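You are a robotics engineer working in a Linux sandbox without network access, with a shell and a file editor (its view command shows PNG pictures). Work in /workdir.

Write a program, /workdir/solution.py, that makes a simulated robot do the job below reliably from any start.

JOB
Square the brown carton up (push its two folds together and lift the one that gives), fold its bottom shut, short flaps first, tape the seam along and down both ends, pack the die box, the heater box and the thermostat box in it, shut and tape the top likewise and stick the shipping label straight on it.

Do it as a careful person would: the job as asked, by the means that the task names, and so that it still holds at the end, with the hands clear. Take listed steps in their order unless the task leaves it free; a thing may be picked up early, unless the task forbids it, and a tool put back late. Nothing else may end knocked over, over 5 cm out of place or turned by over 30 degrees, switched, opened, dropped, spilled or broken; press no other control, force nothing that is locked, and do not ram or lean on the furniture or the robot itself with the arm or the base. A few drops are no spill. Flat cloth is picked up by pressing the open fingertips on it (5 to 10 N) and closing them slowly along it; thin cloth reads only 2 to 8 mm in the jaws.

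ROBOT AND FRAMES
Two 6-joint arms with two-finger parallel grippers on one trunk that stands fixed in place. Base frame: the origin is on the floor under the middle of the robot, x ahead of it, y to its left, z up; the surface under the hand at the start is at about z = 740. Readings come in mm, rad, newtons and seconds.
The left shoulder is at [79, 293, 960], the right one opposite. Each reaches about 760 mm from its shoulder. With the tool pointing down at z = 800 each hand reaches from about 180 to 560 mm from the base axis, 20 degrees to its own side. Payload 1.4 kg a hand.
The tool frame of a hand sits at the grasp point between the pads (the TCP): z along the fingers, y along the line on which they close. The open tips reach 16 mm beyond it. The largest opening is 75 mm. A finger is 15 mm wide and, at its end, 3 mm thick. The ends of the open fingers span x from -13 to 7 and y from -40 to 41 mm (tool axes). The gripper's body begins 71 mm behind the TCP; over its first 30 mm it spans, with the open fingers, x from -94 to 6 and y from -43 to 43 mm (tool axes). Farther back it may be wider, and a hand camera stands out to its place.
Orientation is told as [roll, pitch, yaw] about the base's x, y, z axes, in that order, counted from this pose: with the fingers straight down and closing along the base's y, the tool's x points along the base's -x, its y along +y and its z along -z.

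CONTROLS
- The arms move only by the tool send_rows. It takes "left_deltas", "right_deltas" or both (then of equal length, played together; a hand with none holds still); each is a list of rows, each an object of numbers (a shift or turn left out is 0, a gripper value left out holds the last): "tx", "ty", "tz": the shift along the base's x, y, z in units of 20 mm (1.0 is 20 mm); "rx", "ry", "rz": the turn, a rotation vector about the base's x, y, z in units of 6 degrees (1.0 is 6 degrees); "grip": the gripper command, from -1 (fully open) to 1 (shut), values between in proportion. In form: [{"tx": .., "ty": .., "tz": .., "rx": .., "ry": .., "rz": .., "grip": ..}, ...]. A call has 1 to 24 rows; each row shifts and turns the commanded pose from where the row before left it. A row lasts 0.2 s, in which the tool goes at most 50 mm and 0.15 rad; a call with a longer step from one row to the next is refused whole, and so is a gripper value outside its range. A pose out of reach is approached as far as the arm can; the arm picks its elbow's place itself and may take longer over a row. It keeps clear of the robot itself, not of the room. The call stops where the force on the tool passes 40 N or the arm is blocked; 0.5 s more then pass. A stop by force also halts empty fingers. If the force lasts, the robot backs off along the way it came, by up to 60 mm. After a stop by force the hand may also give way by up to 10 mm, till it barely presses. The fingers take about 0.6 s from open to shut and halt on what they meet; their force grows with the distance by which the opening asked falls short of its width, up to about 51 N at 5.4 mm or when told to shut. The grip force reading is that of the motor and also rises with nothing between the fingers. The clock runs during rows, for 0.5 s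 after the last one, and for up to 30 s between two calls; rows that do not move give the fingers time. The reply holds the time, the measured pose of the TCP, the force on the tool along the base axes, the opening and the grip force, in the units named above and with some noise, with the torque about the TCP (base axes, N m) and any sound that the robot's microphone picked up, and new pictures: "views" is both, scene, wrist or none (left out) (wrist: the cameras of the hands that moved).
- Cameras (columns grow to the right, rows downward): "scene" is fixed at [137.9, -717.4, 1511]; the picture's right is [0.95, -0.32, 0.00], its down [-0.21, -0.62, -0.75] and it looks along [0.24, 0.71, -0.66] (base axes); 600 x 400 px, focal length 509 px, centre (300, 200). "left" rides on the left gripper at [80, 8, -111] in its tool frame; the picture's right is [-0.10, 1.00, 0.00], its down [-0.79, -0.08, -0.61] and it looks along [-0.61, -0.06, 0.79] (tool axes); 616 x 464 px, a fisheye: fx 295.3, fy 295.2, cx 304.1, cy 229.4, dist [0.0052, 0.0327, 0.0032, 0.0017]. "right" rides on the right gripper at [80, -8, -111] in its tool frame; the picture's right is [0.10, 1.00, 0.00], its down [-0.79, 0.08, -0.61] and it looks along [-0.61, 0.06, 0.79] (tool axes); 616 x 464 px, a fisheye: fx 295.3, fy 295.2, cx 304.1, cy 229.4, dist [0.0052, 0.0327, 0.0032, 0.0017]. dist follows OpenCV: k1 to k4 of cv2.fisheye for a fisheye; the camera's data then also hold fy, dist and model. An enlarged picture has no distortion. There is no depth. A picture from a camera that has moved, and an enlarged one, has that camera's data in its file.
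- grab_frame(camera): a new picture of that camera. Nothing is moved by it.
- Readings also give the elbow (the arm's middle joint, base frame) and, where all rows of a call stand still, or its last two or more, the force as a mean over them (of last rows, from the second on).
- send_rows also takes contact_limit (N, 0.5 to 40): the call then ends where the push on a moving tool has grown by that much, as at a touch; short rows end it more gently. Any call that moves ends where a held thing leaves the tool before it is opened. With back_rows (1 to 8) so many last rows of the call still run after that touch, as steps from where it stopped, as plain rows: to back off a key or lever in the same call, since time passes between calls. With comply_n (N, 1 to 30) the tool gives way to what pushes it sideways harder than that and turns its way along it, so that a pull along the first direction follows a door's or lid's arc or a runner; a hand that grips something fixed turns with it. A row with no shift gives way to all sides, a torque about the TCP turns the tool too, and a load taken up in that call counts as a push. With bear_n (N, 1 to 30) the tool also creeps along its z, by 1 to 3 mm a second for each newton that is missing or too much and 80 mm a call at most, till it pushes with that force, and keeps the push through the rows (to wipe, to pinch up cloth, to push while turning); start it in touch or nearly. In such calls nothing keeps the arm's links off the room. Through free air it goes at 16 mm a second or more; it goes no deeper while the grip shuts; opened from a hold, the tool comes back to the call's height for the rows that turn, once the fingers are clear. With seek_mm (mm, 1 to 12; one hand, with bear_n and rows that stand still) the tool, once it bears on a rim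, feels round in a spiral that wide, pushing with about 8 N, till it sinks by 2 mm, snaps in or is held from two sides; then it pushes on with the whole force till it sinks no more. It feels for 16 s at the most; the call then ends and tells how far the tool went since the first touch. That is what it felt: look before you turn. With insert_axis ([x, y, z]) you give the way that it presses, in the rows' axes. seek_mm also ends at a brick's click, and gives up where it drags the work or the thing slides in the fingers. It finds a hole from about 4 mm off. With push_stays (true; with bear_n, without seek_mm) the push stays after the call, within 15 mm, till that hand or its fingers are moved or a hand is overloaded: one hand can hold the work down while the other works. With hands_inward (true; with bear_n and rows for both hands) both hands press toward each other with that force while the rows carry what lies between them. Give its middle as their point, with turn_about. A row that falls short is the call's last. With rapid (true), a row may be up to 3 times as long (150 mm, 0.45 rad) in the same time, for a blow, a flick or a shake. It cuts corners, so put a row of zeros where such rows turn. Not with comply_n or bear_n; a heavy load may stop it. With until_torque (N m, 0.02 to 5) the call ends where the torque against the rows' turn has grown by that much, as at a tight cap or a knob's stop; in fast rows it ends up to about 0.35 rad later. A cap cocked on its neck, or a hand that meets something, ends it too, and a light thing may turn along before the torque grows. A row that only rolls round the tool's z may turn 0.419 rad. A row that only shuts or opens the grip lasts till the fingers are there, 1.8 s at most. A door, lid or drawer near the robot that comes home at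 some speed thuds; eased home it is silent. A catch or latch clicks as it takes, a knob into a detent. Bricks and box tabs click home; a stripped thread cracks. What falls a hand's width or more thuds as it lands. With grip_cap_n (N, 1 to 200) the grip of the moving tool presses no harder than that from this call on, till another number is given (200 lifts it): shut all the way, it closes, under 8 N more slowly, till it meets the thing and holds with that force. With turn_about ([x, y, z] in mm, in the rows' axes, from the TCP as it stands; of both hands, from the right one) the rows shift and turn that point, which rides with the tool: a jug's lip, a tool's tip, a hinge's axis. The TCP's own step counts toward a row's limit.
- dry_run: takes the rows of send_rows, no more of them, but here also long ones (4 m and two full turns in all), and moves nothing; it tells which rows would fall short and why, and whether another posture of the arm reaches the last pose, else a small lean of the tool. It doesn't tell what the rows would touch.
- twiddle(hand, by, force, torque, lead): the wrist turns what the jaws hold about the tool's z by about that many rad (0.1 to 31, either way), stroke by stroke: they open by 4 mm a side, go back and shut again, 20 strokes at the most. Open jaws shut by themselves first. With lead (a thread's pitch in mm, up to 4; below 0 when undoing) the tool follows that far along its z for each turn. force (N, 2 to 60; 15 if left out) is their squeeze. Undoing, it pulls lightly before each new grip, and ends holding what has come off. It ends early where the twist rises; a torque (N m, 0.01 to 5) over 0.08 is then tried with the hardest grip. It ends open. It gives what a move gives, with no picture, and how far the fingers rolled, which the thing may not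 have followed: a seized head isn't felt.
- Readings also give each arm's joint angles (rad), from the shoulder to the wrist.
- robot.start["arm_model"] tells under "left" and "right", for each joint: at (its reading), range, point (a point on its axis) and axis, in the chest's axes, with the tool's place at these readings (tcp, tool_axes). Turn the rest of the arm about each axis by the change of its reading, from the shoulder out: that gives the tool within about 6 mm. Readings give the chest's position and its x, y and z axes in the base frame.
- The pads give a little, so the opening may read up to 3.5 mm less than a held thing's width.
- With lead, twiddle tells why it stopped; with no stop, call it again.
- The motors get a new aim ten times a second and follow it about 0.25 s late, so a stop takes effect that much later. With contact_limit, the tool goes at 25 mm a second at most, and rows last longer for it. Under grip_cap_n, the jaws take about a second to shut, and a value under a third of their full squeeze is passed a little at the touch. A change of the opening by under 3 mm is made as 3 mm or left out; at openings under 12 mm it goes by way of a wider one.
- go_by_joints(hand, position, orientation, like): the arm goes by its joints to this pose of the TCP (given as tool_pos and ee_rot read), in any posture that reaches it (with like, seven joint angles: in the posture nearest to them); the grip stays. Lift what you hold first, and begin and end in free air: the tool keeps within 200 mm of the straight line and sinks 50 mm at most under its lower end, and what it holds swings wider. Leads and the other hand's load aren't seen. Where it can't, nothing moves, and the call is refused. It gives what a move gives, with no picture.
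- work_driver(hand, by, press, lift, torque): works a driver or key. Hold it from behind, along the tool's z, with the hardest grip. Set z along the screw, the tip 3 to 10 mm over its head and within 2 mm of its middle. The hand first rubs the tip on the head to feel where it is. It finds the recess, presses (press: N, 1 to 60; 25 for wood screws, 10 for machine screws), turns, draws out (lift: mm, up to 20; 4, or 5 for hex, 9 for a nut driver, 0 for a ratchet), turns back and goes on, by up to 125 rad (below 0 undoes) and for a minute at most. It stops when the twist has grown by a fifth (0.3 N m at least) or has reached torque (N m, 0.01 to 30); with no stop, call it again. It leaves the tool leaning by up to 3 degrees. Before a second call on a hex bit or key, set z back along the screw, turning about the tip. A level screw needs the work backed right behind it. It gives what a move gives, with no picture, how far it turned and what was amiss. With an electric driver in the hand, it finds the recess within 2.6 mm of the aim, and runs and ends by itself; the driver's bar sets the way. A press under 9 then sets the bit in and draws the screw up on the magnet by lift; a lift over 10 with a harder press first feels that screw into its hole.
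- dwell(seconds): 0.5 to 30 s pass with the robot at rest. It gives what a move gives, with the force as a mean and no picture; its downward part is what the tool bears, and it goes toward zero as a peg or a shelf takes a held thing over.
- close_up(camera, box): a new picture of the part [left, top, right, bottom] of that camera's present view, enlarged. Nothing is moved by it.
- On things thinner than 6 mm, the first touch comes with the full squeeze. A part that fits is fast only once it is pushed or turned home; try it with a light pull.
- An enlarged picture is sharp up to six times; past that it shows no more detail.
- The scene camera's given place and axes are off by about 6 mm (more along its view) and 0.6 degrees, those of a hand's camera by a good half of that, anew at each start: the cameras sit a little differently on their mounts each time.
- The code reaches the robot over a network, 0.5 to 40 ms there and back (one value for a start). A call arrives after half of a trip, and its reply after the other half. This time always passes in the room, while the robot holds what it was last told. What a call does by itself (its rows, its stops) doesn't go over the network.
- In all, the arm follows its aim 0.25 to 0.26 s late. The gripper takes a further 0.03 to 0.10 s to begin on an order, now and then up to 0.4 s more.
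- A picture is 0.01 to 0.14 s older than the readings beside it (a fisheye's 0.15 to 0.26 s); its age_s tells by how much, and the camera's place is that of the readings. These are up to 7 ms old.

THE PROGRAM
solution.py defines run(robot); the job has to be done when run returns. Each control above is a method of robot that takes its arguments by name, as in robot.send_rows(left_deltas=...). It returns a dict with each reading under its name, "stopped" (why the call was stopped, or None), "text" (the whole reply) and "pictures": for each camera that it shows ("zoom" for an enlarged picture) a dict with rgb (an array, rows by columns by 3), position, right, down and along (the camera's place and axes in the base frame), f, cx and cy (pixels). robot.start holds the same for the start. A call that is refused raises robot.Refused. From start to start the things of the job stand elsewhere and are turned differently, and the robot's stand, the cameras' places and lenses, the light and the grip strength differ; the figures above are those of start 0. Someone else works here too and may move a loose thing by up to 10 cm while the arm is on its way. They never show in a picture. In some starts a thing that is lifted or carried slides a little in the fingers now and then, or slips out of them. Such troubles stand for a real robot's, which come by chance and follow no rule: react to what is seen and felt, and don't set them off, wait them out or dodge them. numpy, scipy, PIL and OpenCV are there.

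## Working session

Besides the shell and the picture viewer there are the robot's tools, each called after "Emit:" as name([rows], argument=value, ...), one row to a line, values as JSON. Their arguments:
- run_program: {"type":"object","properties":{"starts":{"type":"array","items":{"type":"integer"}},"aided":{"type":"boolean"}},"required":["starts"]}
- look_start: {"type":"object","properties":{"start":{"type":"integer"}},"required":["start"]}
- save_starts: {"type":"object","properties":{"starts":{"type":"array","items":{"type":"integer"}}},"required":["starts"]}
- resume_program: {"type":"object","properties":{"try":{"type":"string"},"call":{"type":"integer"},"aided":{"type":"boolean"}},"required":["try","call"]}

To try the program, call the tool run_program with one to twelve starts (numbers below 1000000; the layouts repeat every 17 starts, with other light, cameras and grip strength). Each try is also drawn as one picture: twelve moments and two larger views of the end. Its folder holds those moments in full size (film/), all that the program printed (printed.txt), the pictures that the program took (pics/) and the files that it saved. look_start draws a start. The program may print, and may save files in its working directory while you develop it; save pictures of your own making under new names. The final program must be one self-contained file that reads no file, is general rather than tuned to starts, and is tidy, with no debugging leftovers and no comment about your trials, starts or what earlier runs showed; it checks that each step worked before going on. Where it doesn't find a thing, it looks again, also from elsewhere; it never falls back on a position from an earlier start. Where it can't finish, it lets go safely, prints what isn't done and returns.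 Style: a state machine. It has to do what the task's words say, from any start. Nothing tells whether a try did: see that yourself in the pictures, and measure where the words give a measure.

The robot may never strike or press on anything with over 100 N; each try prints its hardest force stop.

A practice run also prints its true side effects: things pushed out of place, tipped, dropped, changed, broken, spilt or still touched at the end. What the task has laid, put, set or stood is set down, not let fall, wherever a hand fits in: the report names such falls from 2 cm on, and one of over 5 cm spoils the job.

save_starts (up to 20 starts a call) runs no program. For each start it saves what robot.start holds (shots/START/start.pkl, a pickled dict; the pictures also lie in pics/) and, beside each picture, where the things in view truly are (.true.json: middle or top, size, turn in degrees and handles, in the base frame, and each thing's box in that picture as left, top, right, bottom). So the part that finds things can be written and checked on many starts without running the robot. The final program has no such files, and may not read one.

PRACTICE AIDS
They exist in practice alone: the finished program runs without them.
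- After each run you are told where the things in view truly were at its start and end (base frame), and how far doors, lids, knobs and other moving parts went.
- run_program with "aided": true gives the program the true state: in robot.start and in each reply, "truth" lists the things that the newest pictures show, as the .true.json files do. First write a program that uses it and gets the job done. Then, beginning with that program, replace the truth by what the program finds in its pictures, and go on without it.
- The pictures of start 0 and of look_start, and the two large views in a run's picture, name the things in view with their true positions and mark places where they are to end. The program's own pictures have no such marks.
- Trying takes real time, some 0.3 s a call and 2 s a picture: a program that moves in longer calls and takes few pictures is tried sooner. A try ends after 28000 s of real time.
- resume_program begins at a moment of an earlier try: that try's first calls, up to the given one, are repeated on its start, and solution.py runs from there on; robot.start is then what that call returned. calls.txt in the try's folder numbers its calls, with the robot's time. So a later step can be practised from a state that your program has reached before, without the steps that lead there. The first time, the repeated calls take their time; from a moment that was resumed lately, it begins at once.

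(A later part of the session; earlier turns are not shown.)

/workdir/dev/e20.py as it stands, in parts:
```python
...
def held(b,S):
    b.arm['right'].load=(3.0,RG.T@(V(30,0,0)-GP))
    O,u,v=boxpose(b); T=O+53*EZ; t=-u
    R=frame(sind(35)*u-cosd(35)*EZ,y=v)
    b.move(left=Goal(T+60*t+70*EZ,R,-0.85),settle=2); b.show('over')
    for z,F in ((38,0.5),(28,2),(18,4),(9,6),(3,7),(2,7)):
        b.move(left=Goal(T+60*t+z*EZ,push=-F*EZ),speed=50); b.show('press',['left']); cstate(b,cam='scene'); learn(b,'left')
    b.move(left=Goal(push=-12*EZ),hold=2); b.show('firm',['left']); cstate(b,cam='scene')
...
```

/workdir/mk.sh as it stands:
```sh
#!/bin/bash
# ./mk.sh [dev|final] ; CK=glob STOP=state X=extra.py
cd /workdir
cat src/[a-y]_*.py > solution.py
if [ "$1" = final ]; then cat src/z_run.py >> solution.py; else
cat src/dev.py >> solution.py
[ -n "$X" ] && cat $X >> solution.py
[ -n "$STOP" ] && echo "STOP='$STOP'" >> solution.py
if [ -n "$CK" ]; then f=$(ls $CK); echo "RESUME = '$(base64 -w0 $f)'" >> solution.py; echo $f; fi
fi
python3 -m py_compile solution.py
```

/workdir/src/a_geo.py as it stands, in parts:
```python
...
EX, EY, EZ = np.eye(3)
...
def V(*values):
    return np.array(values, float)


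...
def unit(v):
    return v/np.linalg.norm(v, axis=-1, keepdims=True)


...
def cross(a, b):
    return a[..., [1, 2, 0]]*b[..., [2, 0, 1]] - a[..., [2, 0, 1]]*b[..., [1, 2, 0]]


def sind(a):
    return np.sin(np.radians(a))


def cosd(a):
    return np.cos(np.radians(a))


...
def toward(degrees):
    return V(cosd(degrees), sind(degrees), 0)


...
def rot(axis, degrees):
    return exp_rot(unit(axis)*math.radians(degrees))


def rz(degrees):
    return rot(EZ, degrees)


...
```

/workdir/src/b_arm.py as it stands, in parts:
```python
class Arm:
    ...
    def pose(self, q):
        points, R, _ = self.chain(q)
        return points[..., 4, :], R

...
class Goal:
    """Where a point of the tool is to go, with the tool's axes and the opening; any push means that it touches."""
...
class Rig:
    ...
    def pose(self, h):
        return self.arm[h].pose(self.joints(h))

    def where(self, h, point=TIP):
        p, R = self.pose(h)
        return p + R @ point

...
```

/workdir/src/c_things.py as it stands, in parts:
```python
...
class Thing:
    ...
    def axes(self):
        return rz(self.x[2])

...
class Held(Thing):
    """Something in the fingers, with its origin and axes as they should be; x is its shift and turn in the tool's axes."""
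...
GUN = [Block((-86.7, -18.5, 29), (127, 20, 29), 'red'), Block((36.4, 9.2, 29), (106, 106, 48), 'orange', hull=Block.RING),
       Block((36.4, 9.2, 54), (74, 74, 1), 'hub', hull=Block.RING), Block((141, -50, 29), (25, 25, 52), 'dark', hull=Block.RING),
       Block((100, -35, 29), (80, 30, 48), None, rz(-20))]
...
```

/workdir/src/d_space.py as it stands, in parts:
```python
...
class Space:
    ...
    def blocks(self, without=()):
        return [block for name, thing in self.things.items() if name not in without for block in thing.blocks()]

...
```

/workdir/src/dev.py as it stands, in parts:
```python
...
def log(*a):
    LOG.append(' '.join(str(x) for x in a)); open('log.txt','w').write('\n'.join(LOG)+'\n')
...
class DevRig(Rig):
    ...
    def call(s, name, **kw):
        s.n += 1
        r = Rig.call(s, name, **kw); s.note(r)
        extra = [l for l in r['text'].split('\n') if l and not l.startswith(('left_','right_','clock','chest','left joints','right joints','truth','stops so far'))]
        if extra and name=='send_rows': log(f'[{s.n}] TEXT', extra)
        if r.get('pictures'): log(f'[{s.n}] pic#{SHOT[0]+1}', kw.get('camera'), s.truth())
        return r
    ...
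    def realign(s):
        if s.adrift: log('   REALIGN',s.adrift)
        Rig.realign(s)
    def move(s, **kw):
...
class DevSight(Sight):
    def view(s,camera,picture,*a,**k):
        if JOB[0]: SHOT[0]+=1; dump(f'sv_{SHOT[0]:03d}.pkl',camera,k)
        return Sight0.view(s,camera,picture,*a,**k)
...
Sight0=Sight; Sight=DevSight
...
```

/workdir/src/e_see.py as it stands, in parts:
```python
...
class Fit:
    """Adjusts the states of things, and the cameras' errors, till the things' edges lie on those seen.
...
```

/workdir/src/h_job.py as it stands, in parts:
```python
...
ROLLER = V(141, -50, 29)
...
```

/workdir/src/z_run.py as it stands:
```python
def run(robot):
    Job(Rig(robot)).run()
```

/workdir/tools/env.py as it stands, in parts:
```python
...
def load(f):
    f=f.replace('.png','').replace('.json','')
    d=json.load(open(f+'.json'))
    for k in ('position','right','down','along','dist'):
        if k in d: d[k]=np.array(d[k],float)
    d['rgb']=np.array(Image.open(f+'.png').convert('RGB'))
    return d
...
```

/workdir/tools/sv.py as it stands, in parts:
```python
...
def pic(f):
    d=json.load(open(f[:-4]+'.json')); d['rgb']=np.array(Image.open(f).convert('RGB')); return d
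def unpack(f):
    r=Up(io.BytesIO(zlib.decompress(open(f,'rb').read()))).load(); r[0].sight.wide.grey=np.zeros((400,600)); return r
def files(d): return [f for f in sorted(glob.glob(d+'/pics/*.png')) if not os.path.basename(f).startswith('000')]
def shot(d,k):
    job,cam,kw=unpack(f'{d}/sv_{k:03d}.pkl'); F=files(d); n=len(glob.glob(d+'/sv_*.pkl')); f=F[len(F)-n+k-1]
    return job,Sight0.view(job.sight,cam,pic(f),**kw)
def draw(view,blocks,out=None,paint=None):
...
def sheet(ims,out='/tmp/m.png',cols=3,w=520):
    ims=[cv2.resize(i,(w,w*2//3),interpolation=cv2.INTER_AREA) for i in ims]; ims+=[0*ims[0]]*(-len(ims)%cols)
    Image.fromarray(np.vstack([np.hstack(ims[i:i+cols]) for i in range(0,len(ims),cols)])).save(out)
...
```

View /tmp/m.png

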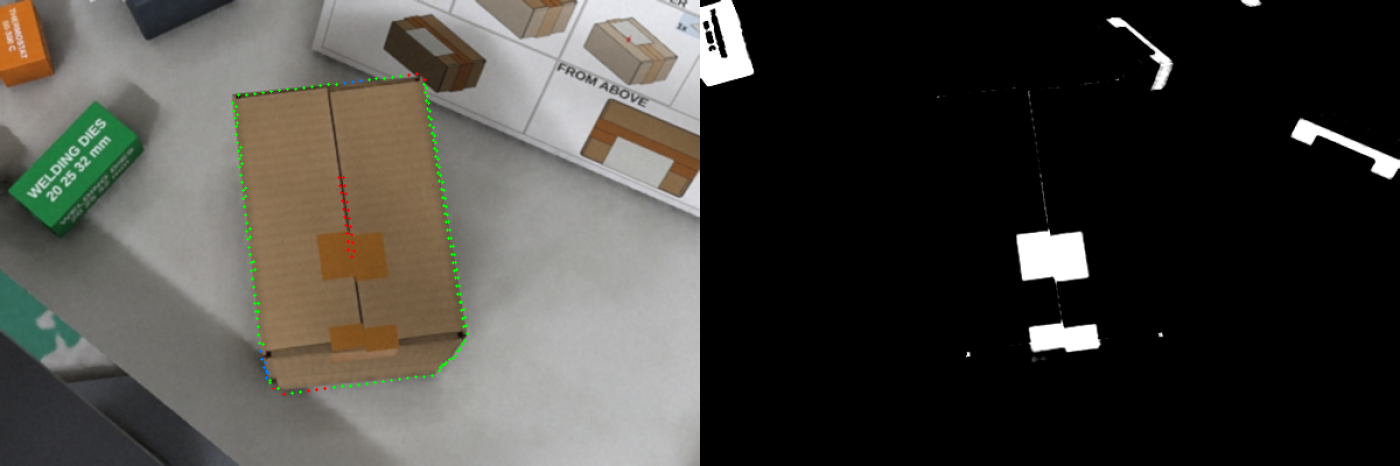

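```bash
cd /workdir && cat > dev/x_tape.py <<'E'
def troller(T):
    g=T['red tape gun']; c=V(*g['centre']); d=unit(V(*g['handles'][0])-c)
    tl=g['tilt']; w0=rz(g['yaw']-90)@EX; w=unit(sind(tl)*w0+cosd(tl)*EZ); w=unit(w-d*(w@d))
    u=rot(w,-11.5)@(-d); v=np.cross(w,u)
    return c+141*u-50*v,u,w
def tstate(job,along):
    rig=job.rig; rig.call('grab_frame',camera='scene'); T=rig.newest
    if 'red tape gun' not in T: return 'nogun'
    p,u,w=troller(T); k=T['brown carton']; a=toward(k['yaw']); mid=V(*k['centre']); n=cross(EZ,a); n*=np.sign(n@(job.carton.place-mid)); top=mid+72*n+53*EZ
    a*=np.sign(a@along); s=cross(EZ,a); d=p-top
    return f'true {V(d@a,d@s,d[2])} phi {np.degrees(np.arctan2(u@a,-u[2])):.0f} skew {np.degrees(np.arcsin(w@a)):.0f} roll {np.degrees(np.arcsin(w[2])):.0f}'
def patch(job):
    job.troubled=False
    rig,carton=job.rig,job.carton; along=-toward(carton.x[2]); side=cross(EZ,along)
    def roller(far,up,lat=0,push=None,phi=15):
        grip=job.held[RIGHT][1]
        ahead, back = -cosd(phi)*EZ - sind(phi)*along, sind(phi)*EZ - cosd(phi)*along
        return Goal(carton.top+far*along+up*EZ+lat*side, np.column_stack([ahead, back, cross(ahead, back)]) @ grip.R, push=None if push is None else -push*EZ, point=grip.R.T @ (ROLLER - grip.at))
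    def rep(tag):
        d=rig.where(RIGHT,roller(0,0).point)-carton.top
        log('X',tag,V(d@along,d@side,d[2]),'Fz',rig.now['right_contact_force'][2],tstate(job,along),rig.heard); rig.heard=''
    def exp():
        rep('begin')
        rig.move(left=Goal(rig.where(LEFT)+110*along+20*EZ),speed=100); rig.move(left=Goal(rig.where(LEFT)+90*along+60*EZ),speed=100); rig.realign(); rep('left off')
        for lat,force,phi,speed in ((0,6,15,35),(0,10,15,35),(10,8,15,35),(-10,8,15,35),(0,8,28,35),(0,8,3,35),(0,8,15,15),(0,3.5,15,35)):
            rig.move(right=roller(-75,130,lat,phi=phi)); rig.move(right=roller(-75,26,lat,phi=phi),settle=2); rep(f'--- lat{lat} F{force} phi{phi} v{speed}')
            rig.move(right=[roller(-75,12,lat,1,phi),roller(-75,11,lat,force,phi)],speed=30); rep('down')
            for far in (-45,-15,15):
                rig.move(right=roller(far,11,lat,force,phi),speed=speed); rep(far)
            rig.move(right=[roller(15,11,lat,0,phi),roller(15,130,lat,phi=phi)],speed=100); rep('up')
        return 'done'
    job.tape_end=exp
E
CK=runs/064_start7/ck_0203_tape_end.pkl X=dev/x_tape.py ./mk.sh; sed -n '201,204p' runs/064_start7/calls.txt
```

```text
runs/064_start7/ck_0203_tape_end.pkl
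201 334.6 s send_rows
202 336.3 s send_rows
203 337.4 s send_rows
204 339.4 s send_rows
```

Emit:
resume_program(try="064_start7", call=203, aided=true)

```text
start 7: the program crashed; ended at 337 s after 0 calls; force stops 0; side effects: sc gun is still touched; picture: runs/065_start7/film.png
truly, at the start (base frame, mm): brown carton middle [395.0, -84.0, 742.0], turned -103.0 degrees; die box middle [309.0, 111.0, 760.0], turned -2.0 degrees; brown carton inside top [351.0, -74.0, 813.0], turned -103.0 degrees; heater box middle [246.0, 216.0, 758.0], turned -96.0 degrees; thermostat box middle [367.0, 236.0, 759.0], turned -125.0 degrees; shipping label middle [493.0, 194.0, 815.0], turned -114.0 degrees; label feeder middle [517.0, 184.0, 777.0], turned -114.0 degrees; brown carton left bottom flap middle [321.0, -36.0, 748.0], turned to 0.0 degrees (shut 90.0, open 0.0); brown carton front bottom flap middle [310.0, -65.0, 742.0], turned to 0.0 degrees (shut 90.0, open 0.0); brown carton left wall middle [401.0, -55.0, 748.0], turned to 2.0 degrees (shut 90.0, open 0.0); brown carton back bottom flap middle [280.0, -201.0, 751.0], turned to 0.0 degrees (shut 90.0, open 0.0); brown carton back wall middle [364.0, -220.0, 751.0], turned to 178.0 degrees (shut 90.0, open 0.0); brown carton left top flap middle [482.0, -73.0, 748.0], turned to 0.0 degrees (shut 90.0, open 0.0); brown carton front top flap middle [479.0, -103.0, 742.0], turned to 0.0 degrees (shut 90.0, open 0.0); brown carton back top flap middle [448.0, -239.0, 751.0], turned to 0.0 degrees (shut 90.0, open 0.0); leaflet middle [675.0, -159.0, 873.0], turned -77.0 degrees
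truly, at the end (base frame, mm): brown carton middle [341.0, -176.0, 861.0], turned -43.0 degrees; die box middle [309.0, 111.0, 760.0], turned -2.0 degrees; brown carton inside top [390.0, -124.0, 906.0], turned -43.0 degrees; heater box middle [246.0, 216.0, 758.0], turned -96.0 degrees; thermostat box middle [367.0, 236.0, 759.0], turned -125.0 degrees; shipping label middle [493.0, 195.0, 815.0], turned -115.0 degrees; brown carton left bottom flap middle [342.0, -81.0, 908.0], turned to 90.0 degrees (shut 90.0, open 0.0); brown carton front bottom flap middle [365.0, -150.0, 912.0], turned to 90.3 degrees (shut 90.0, open 0.0); brown carton left wall middle [317.0, -55.0, 861.0], turned to 88.3 degrees (shut 90.0, open 0.0); brown carton back bottom flap middle [418.0, -100.0, 912.0], turned to 90.3 degrees (shut 90.0, open 0.0); red tape gun middle [416.0, -145.0, 1076.0], turned -10.0 degrees; brown carton back wall middle [442.0, -74.0, 861.0], turned to 91.7 degrees (shut 90.0, open 0.0); brown carton right bottom flap middle [441.0, -169.0, 908.0], turned to 90.0 degrees (shut 90.0, open 0.0); brown carton left top flap middle [317.0, -55.0, 779.0], turned to 0.0 degrees (shut 90.0, open 0.0); brown carton right wall middle [466.0, -194.0, 861.0], turned to 88.3 degrees (shut 90.0, open 0.0); brown carton front top flap middle [341.0, -176.0, 775.0], turned to 0.8 degrees (shut 90.0, open 0.0)
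truly, parts that move: brown carton left bottom flap turns from 90 (shut) to 0 (open) degrees: 0 at the start, 0 to 141 on the way, 90 at the end; brown carton front bottom flap turns from 90 (shut) to 0 (open) degrees: 0 at the start, 0 to 90.3 on the way, 90.3 at the end; brown carton left wall turns from 90 (shut) to 0 (open) degrees: 2 at the start, 2 to 135 on the way, 88.3 at the end; brown carton back bottom flap turns from 90 (shut) to 0 (open) degrees: 0 at the start, 0 to 90.3 on the way, 90.3 at the end; brown carton back wall turns from 90 (shut) to 0 (open) degrees: 178 at the start, 45 to 178 on the way, 91.7 at the end; brown carton left top flap turns from 90 (shut) to 0 (open) degrees: 0 at the start, 0 to 0 on the way, 0 at the end; brown carton front top flap turns from 90 (shut) to 0 (open) degrees: 0 at the start, 0 to 1.9 on the way, 0.8 at the end; brown carton back top flap turns from 90 (shut) to 0 (open) degrees: 0 at the start, 0 to 3.4 on the way, 1.8 at the end
calls 203 t 337
Traceback (most recent call last):
  File "solution.py", line 1974, in run
    try: job.run(state)
         ~~~~~~~^^^^^^^
  File "solution.py", line 1458, in run
    state = self.step(state)
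  File "solution.py", line 1967, in logged
    dump(f'ck_{job.rig.n:04d}_{state}.pkl',state)
    ~~~~^^^^^^^^^^^^^^^^^^^^^^^^^^^^^^^^^^^^^^^^^
  File "solution.py", line 1926, in dump
    job=JOB[0]; step=job.__dict__.pop('step',None); f=io.BytesIO(); Pk(f).dump((job,*what)); open(name,'wb').write(zlib.compress(f.getvalue()))
                                                                    ~~~~~~~~~~^^^^^^^^^^^^^
AttributeError: Can't get local object 'patch.<locals>.exp'
```

```bash
cd /workdir && sed -i 's/    job.tape_end=exp/    Job.tape_end=lambda s: exp()/' dev/x_tape.py && CK=runs/064_start7/ck_0203_tape_end.pkl X=dev/x_tape.py ./mk.sh
```

```text
runs/064_start7/ck_0203_tape_end.pkl
```

Emit:
resume_program(try="064_start7", call=203, aided=true)

```text
start 7: the program ran to its end; ended at 463 s after 126 calls; force stops 0; side effects: sc gun is still touched; picture: runs/066_start7/film.png
truly, at the start (base frame, mm): brown carton middle [395.0, -84.0, 742.0], turned -103.0 degrees; die box middle [309.0, 111.0, 760.0], turned -2.0 degrees; brown carton inside top [351.0, -74.0, 813.0], turned -103.0 degrees; heater box middle [246.0, 216.0, 758.0], turned -96.0 degrees; thermostat box middle [367.0, 236.0, 759.0], turned -125.0 degrees; shipping label middle [493.0, 194.0, 815.0], turned -114.0 degrees; label feeder middle [517.0, 184.0, 777.0], turned -114.0 degrees; brown carton left bottom flap middle [321.0, -36.0, 748.0], turned to 0.0 degrees (shut 90.0, open 0.0); brown carton front bottom flap middle [310.0, -65.0, 742.0], turned to 0.0 degrees (shut 90.0, open 0.0); brown carton left wall middle [401.0, -55.0, 748.0], turned to 2.0 degrees (shut 90.0, open 0.0); brown carton back bottom flap middle [280.0, -201.0, 751.0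], turned to 0.0 degrees (shut 90.0, open 0.0); brown carton back wall middle [364.0, -220.0, 751.0], turned to 178.0 degrees (shut 90.0, open 0.0); brown carton left top flap middle [482.0, -73.0, 748.0], turned to 0.0 degrees (shut 90.0, open 0.0); brown carton front top flap middle [479.0, -103.0, 742.0], turned to 0.0 degrees (shut 90.0, open 0.0); brown carton back top flap middle [448.0, -239.0, 751.0], turned to 0.0 degrees (shut 90.0, open 0.0); leaflet middle [675.0, -159.0, 873.0], turned -77.0 degrees
truly, at the end (base frame, mm): brown carton middle [341.0, -176.0, 861.0], turned -43.0 degrees; die box middle [309.0, 111.0, 760.0], turned -2.0 degrees; brown carton inside top [390.0, -124.0, 906.0], turned -43.0 degrees; heater box middle [246.0, 216.0, 758.0], turned -96.0 degrees; thermostat box middle [367.0, 236.0, 759.0], turned -125.0 degrees; shipping label middle [493.0, 195.0, 815.0], turned -115.0 degrees; red tape gun middle [383.0, -119.0, 1196.0], turned -14.0 degrees; brown carton left bottom flap middle [342.0, -81.0, 908.0], turned to 90.0 degrees (shut 90.0, open 0.0); brown carton left wall middle [317.0, -55.0, 861.0], turned to 88.3 degrees (shut 90.0, open 0.0); brown carton front bottom flap middle [365.0, -150.0, 912.0], turned to 90.3 degrees (shut 90.0, open 0.0); brown carton back bottom flap middle [417.0, -100.0, 912.0], turned to 90.3 degrees (shut 90.0, open 0.0); brown carton left top flap middle [317.0, -55.0, 779.0], turned to 0.0 degrees (shut 90.0, open 0.0); brown carton back wall middle [442.0, -74.0, 861.0], turned to 91.7 degrees (shut 90.0, open 0.0); brown carton right bottom flap middle [440.0, -169.0, 908.0], turned to 90.0 degrees (shut 90.0, open 0.0); brown carton front top flap middle [341.0, -176.0, 775.0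], turned to 0.8 degrees (shut 90.0, open 0.0); brown carton back top flap middle [441.0, -75.0, 775.0], turned to 1.7 degrees (shut 90.0, open 0.0)
truly, parts that move: brown carton left bottom flap turns from 90 (shut) to 0 (open) degrees: 0 at the start, 0 to 90.1 on the way, 90 at the end; brown carton front bottom flap turns from 90 (shut) to 0 (open) degrees: 0 at the start, 0 to 90.4 on the way, 90.3 at the end; brown carton left wall turns from 90 (shut) to 0 (open) degrees: 2 at the start, 2 to 88.3 on the way, 88.3 at the end; brown carton back bottom flap turns from 90 (shut) to 0 (open) degrees: 0 at the start, 0 to 90.3 on the way, 90.3 at the end; brown carton back wall turns from 90 (shut) to 0 (open) degrees: 178 at the start, 91.7 to 178 on the way, 91.7 at the end; brown carton left top flap turns from 90 (shut) to 0 (open) degrees: 0 at the start, 0 to 0 on the way, 0 at the end; brown carton front top flap turns from 90 (shut) to 0 (open) degrees: 0 at the start, 0 to 0.9 on the way, 0.8 at the end; brown carton back top flap turns from 90 (shut) to 0 (open) degrees: 0 at the start, 0 to 1.8 on the way, 1.7 at the end
calls 329 t 463
```

```bash
cd /workdir && grep -E "^X|TROUBLE" runs/066_start7/log.txt | sed -e 's/  */ /g' | cut -c1-170
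```

```text
X begin [-21.9 -6.2 10.5] Fz 2.7 true [-29.7 7.5 12.7] phi -16 skew -27 roll 3 heard: ripheard: ripheard: rip
X left off [-21.6 -5.9 10.7] Fz 2.3 true [-29.7 7.5 12.7] phi -16 skew -27 roll 3 
X --- lat0 F6 phi15 v35 [-74.7 0.4 27.1] Fz -2.0 true [-76.8 12.9 27.8] phi -16 skew -22 roll 3 heard: snap
X down [-73.1 1.8 9.9] Fz 3.3 true [-76.3 14.1 12.8] phi -16 skew -23 roll 3 
X -45 [-51.1 1.1 10.1] Fz 2.5 true [-54.9 11.5 12.7] phi -17 skew -21 roll 2 
X -15 [-20.5 0.2 10.7] Fz 2.9 true [-24.5 11.2 12.7] phi -17 skew -21 roll 2 
X 15 [10.6 -1.7 10.8] Fz 2.3 true [ 5.1 6.7 12.6] phi -17 skew -21 roll 2 
X up [ 12.9 -3.4 125.8] Fz -8.0 true [ 8.5 9.9 126.7] phi -17 skew -20 roll 3 
X --- lat0 F10 phi15 v35 [-75.3 -1.5 26.5] Fz -2.8 true [-76.2 11. 27.8] phi -16 skew -23 roll 2 
X down [-72.3 4.9 8.6] Fz 6.0 true [-76.1 15. 12.8] phi -16 skew -22 roll 3 heard: rip
X -45 [-56. 3.7 8.5] Fz 5.7 true [-60.8 10.5 12.5] phi -18 skew -19 roll 2 
X -15 [-25.6 1.1 9.2] Fz 4.1 true [-32.1 9. 12.5] phi -18 skew -19 roll 2 
X 15 [5.9 2.2 9.4] Fz 5.7 true [-0.7 9.1 12.5] phi -18 skew -20 roll 2 
X up [ 10.5 -3.4 128.7] Fz -7.8 true [ 8.4 7.5 128.6] phi -17 skew -21 roll 2 heard: snap
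X --- lat10 F8 phi15 v35 [-74.1 10.8 25.3] Fz -3.9 true [-76.3 24.2 26.9] phi -16 skew -23 roll 3 
X down [-74. 12.6 9.2] Fz 4.5 true [-76.6 20.8 12.7] phi -16 skew -23 roll 2 heard: rip
X -45 [-53.2 12.2 9.3] Fz 2.8 true [-57.9 19.8 12.5] phi -17 skew -21 roll 2 heard: rip
X -15 [-23. 11.8 9.9] Fz 2.9 true [-28.4 20.3 12.6] phi -18 skew -20 roll 2 heard: rip
X 15 [ 8.4 11.7 10.1] Fz 4.0 true [ 3.5 20.2 12.6] phi -17 skew -21 roll 2 heard: rip
X up [ 11.4 7.4 128.2] Fz -7.8 true [ 8.8 18.8 128.6] phi -17 skew -21 roll 2 heard: snap
X --- lat-10 F8 phi15 v35 [-76.3 -10.7 26.9] Fz -4.0 true [-77.8 0.7 28.7] phi -16 skew -24 roll 2 
X down [-73.4 -6.6 9.2] Fz 4.7 true [-77.1 4.4 12.8] phi -16 skew -22 roll 3 
X -45 [-54.2 -7.4 9.4] Fz 4.3 true [-59.1 -0.2 12.5] phi -18 skew -19 roll 2 
X -15 [-23.5 -8.2 9.9] Fz 3.4 true [-29.1 0.6 12.6] phi -18 skew -20 roll 2 
X 15 [ 8.4 -9. 10. ] Fz 3.0 true [ 2.7 -1. 12.6] phi -17 skew -21 roll 2 
X up [ 12.4 -11.9 128.6] Fz -8.2 true [ 9.8 -0.2 129.7] phi -16 skew -20 roll 2 
X --- lat0 F8 phi28 v35 [-74.7 1.9 20.9] Fz -5.9 true [-70.6 -4.6 21.2] phi -28 skew -10 roll -1 
X down [-72. 3.3 9. ] Fz 4.6 true [-70.3 -2.9 12.4] phi -28 skew -11 roll -1 heard: rip
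X -45 [-48.6 4.8 9. ] Fz 3.6 true [-51.1 -1.8 13. ] phi -30 skew -11 roll -1 
X -15 [-20.3 6.2 9.3] Fz 4.8 true [-21.6 -2. 11.8] phi -29 skew -10 roll -1 heard: rip
X 15 [7.6 6.2 9.4] Fz 1.1 true [ 6.4 -2.6 12. ] phi -30 skew -10 roll -1 heard: rip
X up [ 14.1 -5.8 132. ] Fz -7.7 true [ 14.1 -9.1 132.9] phi -29 skew -11 roll -1 heard: snap
X --- lat0 F8 phi3 v35 [-75. -0.7 26.1] Fz -1.4 true [-115.6 52.7 31.6] phi -9 skew -63 roll 9 
X down [-75.8 3.1 9.1] Fz 4.9 true [-113. 52.2 15.2] phi -9 skew -60 roll 9 
X -45 [-59.1 2.4 9.5] Fz 4.3 true [-86.6 44.1 14. ] phi -9 skew -49 roll 7 
X -15 [-29.8 2.1 10. ] Fz 3.7 true [-56.7 42.7 13.5] phi -10 skew -47 roll 7 
X 15 [ 1.6 1.9 10.2] Fz 4.1 true [-23.9 43.4 13.9] phi -9 skew -47 roll 7 
X up [ 11.3 1.4 129.9] Fz -8.7 true [-18.6 50.8 132.3] phi -8 skew -54 roll 8 
X --- lat0 F8 phi15 v15 [-73.8 2. 23.1] Fz -6.4 true [-75.3 14.2 24.9] phi -15 skew -22 roll 2 
X down [-72.2 2.1 9.5] Fz 5.3 true [-76.8 14.3 12.8] phi -16 skew -22 roll 3 heard: rip
X -45 [-52.9 2.9 9.7] Fz 4.4 true [-56.7 13.2 12.7] phi -17 skew -19 roll 2 
X -15 [-21.8 1.5 10. ] Fz 3.6 true [-26.2 10.9 12.6] phi -17 skew -21 roll 2 
X 15 [ 8.3 1.5 10.1] Fz 3.6 true [ 2.7 11.1 12.6] phi -17 skew -20 roll 2 
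X up [ 12.7 -2.1 132.1] Fz -8.0 true [ 10.4 10.5 132.7] phi -16 skew -22 roll 2 heard: snap
X --- lat0 F3.5 phi15 v35 [-77.5 -1.5 27.8] Fz -2.6 true [-79. 12.2 28.8] phi -16 skew -22 roll 3 
X down [-72.8 0.8 11. ] Fz 0.4 true [-76.8 12.9 12.8] phi -16 skew -22 roll 3 
X -45 [-49.3 0.3 11.1] Fz 1.2 true [-51.8 13.2 12.8] phi -16 skew -21 roll 3 
X -15 [-17.4 -1.8 11.2] Fz 0.2 true [-23.1 9.7 12.7] phi -17 skew -21 roll 2 
X 15 [14.8 -0.9 11.6] Fz 0.7 true [10.4 12.3 12.9] phi -16 skew -23 roll 3 
X up [ 15.3 -4.1 132. ] Fz -7.5 true [ 13.2 12.2 132.9] phi -16 skew -23 roll 3 
```

```bash
cd /workdir && cat > /tmp/t.py <<'E'
exec(open('/workdir/tools/sv.py').read())
job,v1=shot('runs/064_start7',50); _,v2=shot('runs/064_start7',51)
name,grip=job.held[RIGHT]; tcp,R=job.rig.pose(RIGHT); axes=R@grip.R.T
th=Held(GUN,tcp-axes@grip.at,axes,tcp,R,(5,1.5,5,0.7,5,0.7)); S=job.sight
a=[draw(v,th.blocks()) for v in (v1,v2)]
f=Fit([v1,v2],[th],S.bias,S.spread); print(f.states,f.doubt,v1.error,v2.error[:3],np.degrees(v2.error[3:]),np.degrees((v2.gain@S.bias)[3:]))
sheet(a+[draw(v,th.blocks(f.states[0])) for v in (v1,v2)],cols=2,w=750)
print(grip.at)
E
python3 /tmp/t.py; python3 -c "
import json
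for t in json.load(open('/workdir/shots/0/pics/000_scene.true.json'))['things']:
    if 'gun' in t['name']: print(t)"
```

```text
[array([ 4. ,  0.5,  9.3, -0. ,  7.5,  0.1])] [2.1 1.3 3.  0.6 1.7 0.5] [ 2.5 -1.  -2.   0.   0.   0. ] [ 0.1 -7.6  2.5] [ 0.7 -0.1  0.2] [0.6 0.  0.3]
[-63.1 -19.   27.6]
{'name': 'red tape gun', 'centre': [414.0, -441.0, 769.0], 'size': [307.0, 125.0, 58.0], 'yaw': 30.0, 'tilt': 0, 'foot_top_z': [740.0, 798.0], 'handles': [[342.0, -503.0, 769.0]], 'box': [386, 362, 502, 400]}
```

View /tmp/m.png

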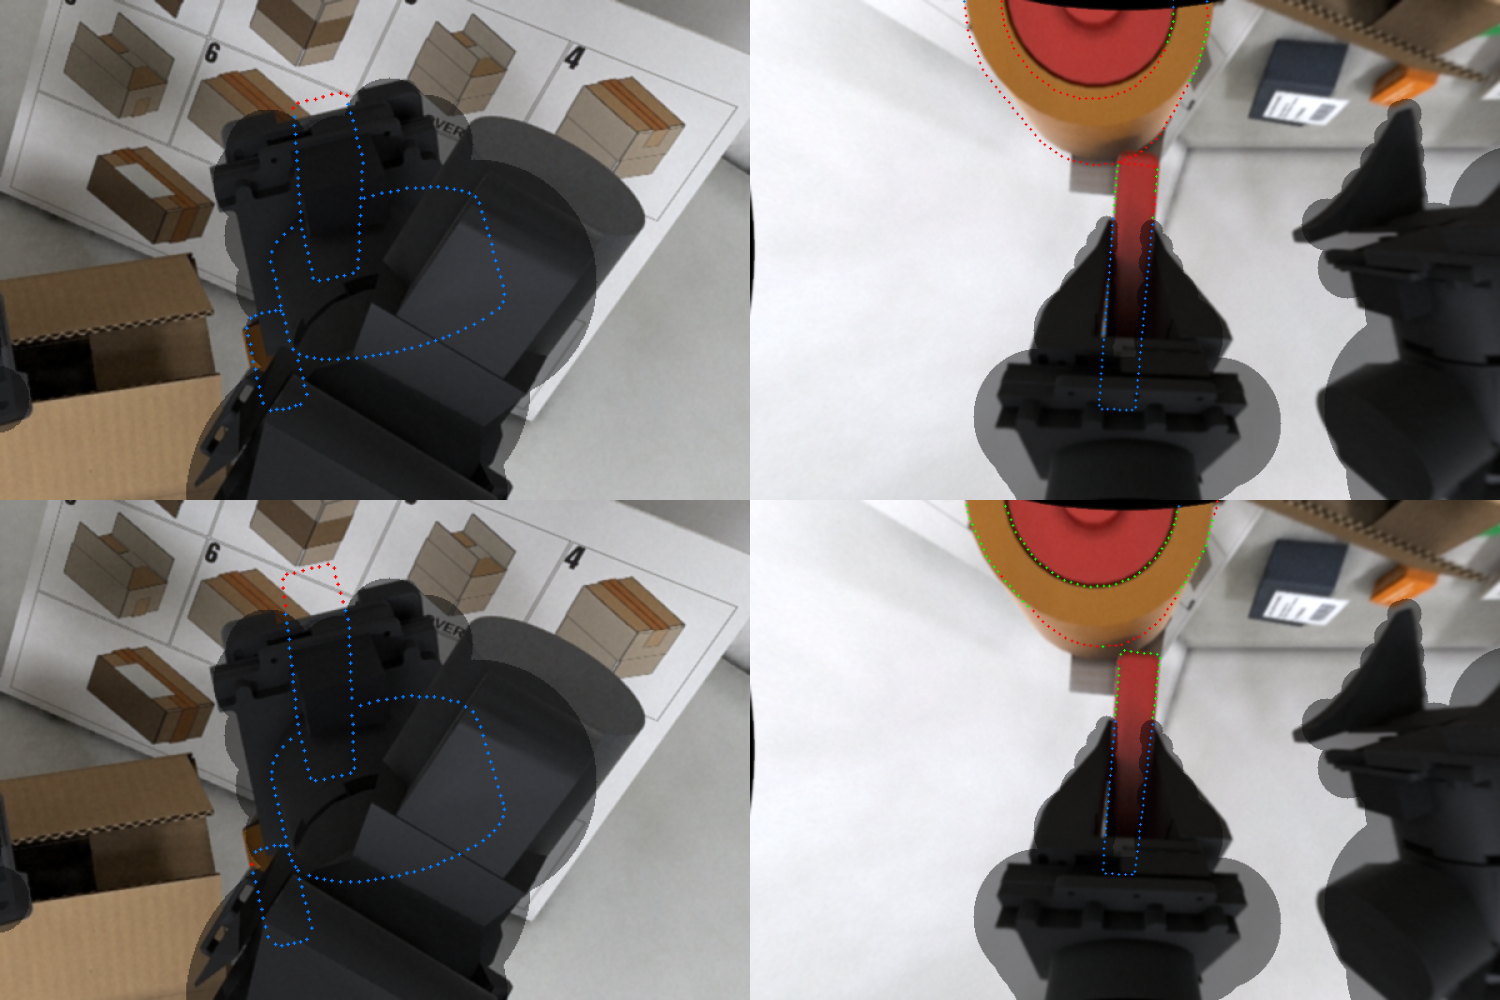

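```bash
cd /workdir && cat > /tmp/t.py <<'E'
exec(open('/workdir/tools/sv.py').read())
ims=[]
for k in (48,55,62):
    job,cam,kw=unpack(f'runs/064_start7/sv_{k:03d}.pkl'); F=files('runs/064_start7'); v=Sight0.view(job.sight,cam,pic(F[k-1]),bare=RIGHT)
    name,grip=job.held[RIGHT]; tcp,R=job.rig.pose(RIGHT); axes=R@grip.R.T
    th=Held(GUN,tcp-axes@grip.at,axes,tcp,R,(5,1.5,5,0.7,5,0.7)); S=job.sight
    ims.append(draw(v,th.blocks()+job.carton.blocks()))
ims.append(pic(F[47])['rgb'])
sheet(ims,cols=2,w=750)
E
python3 /tmp/t.py
```

```text
(no output)
```

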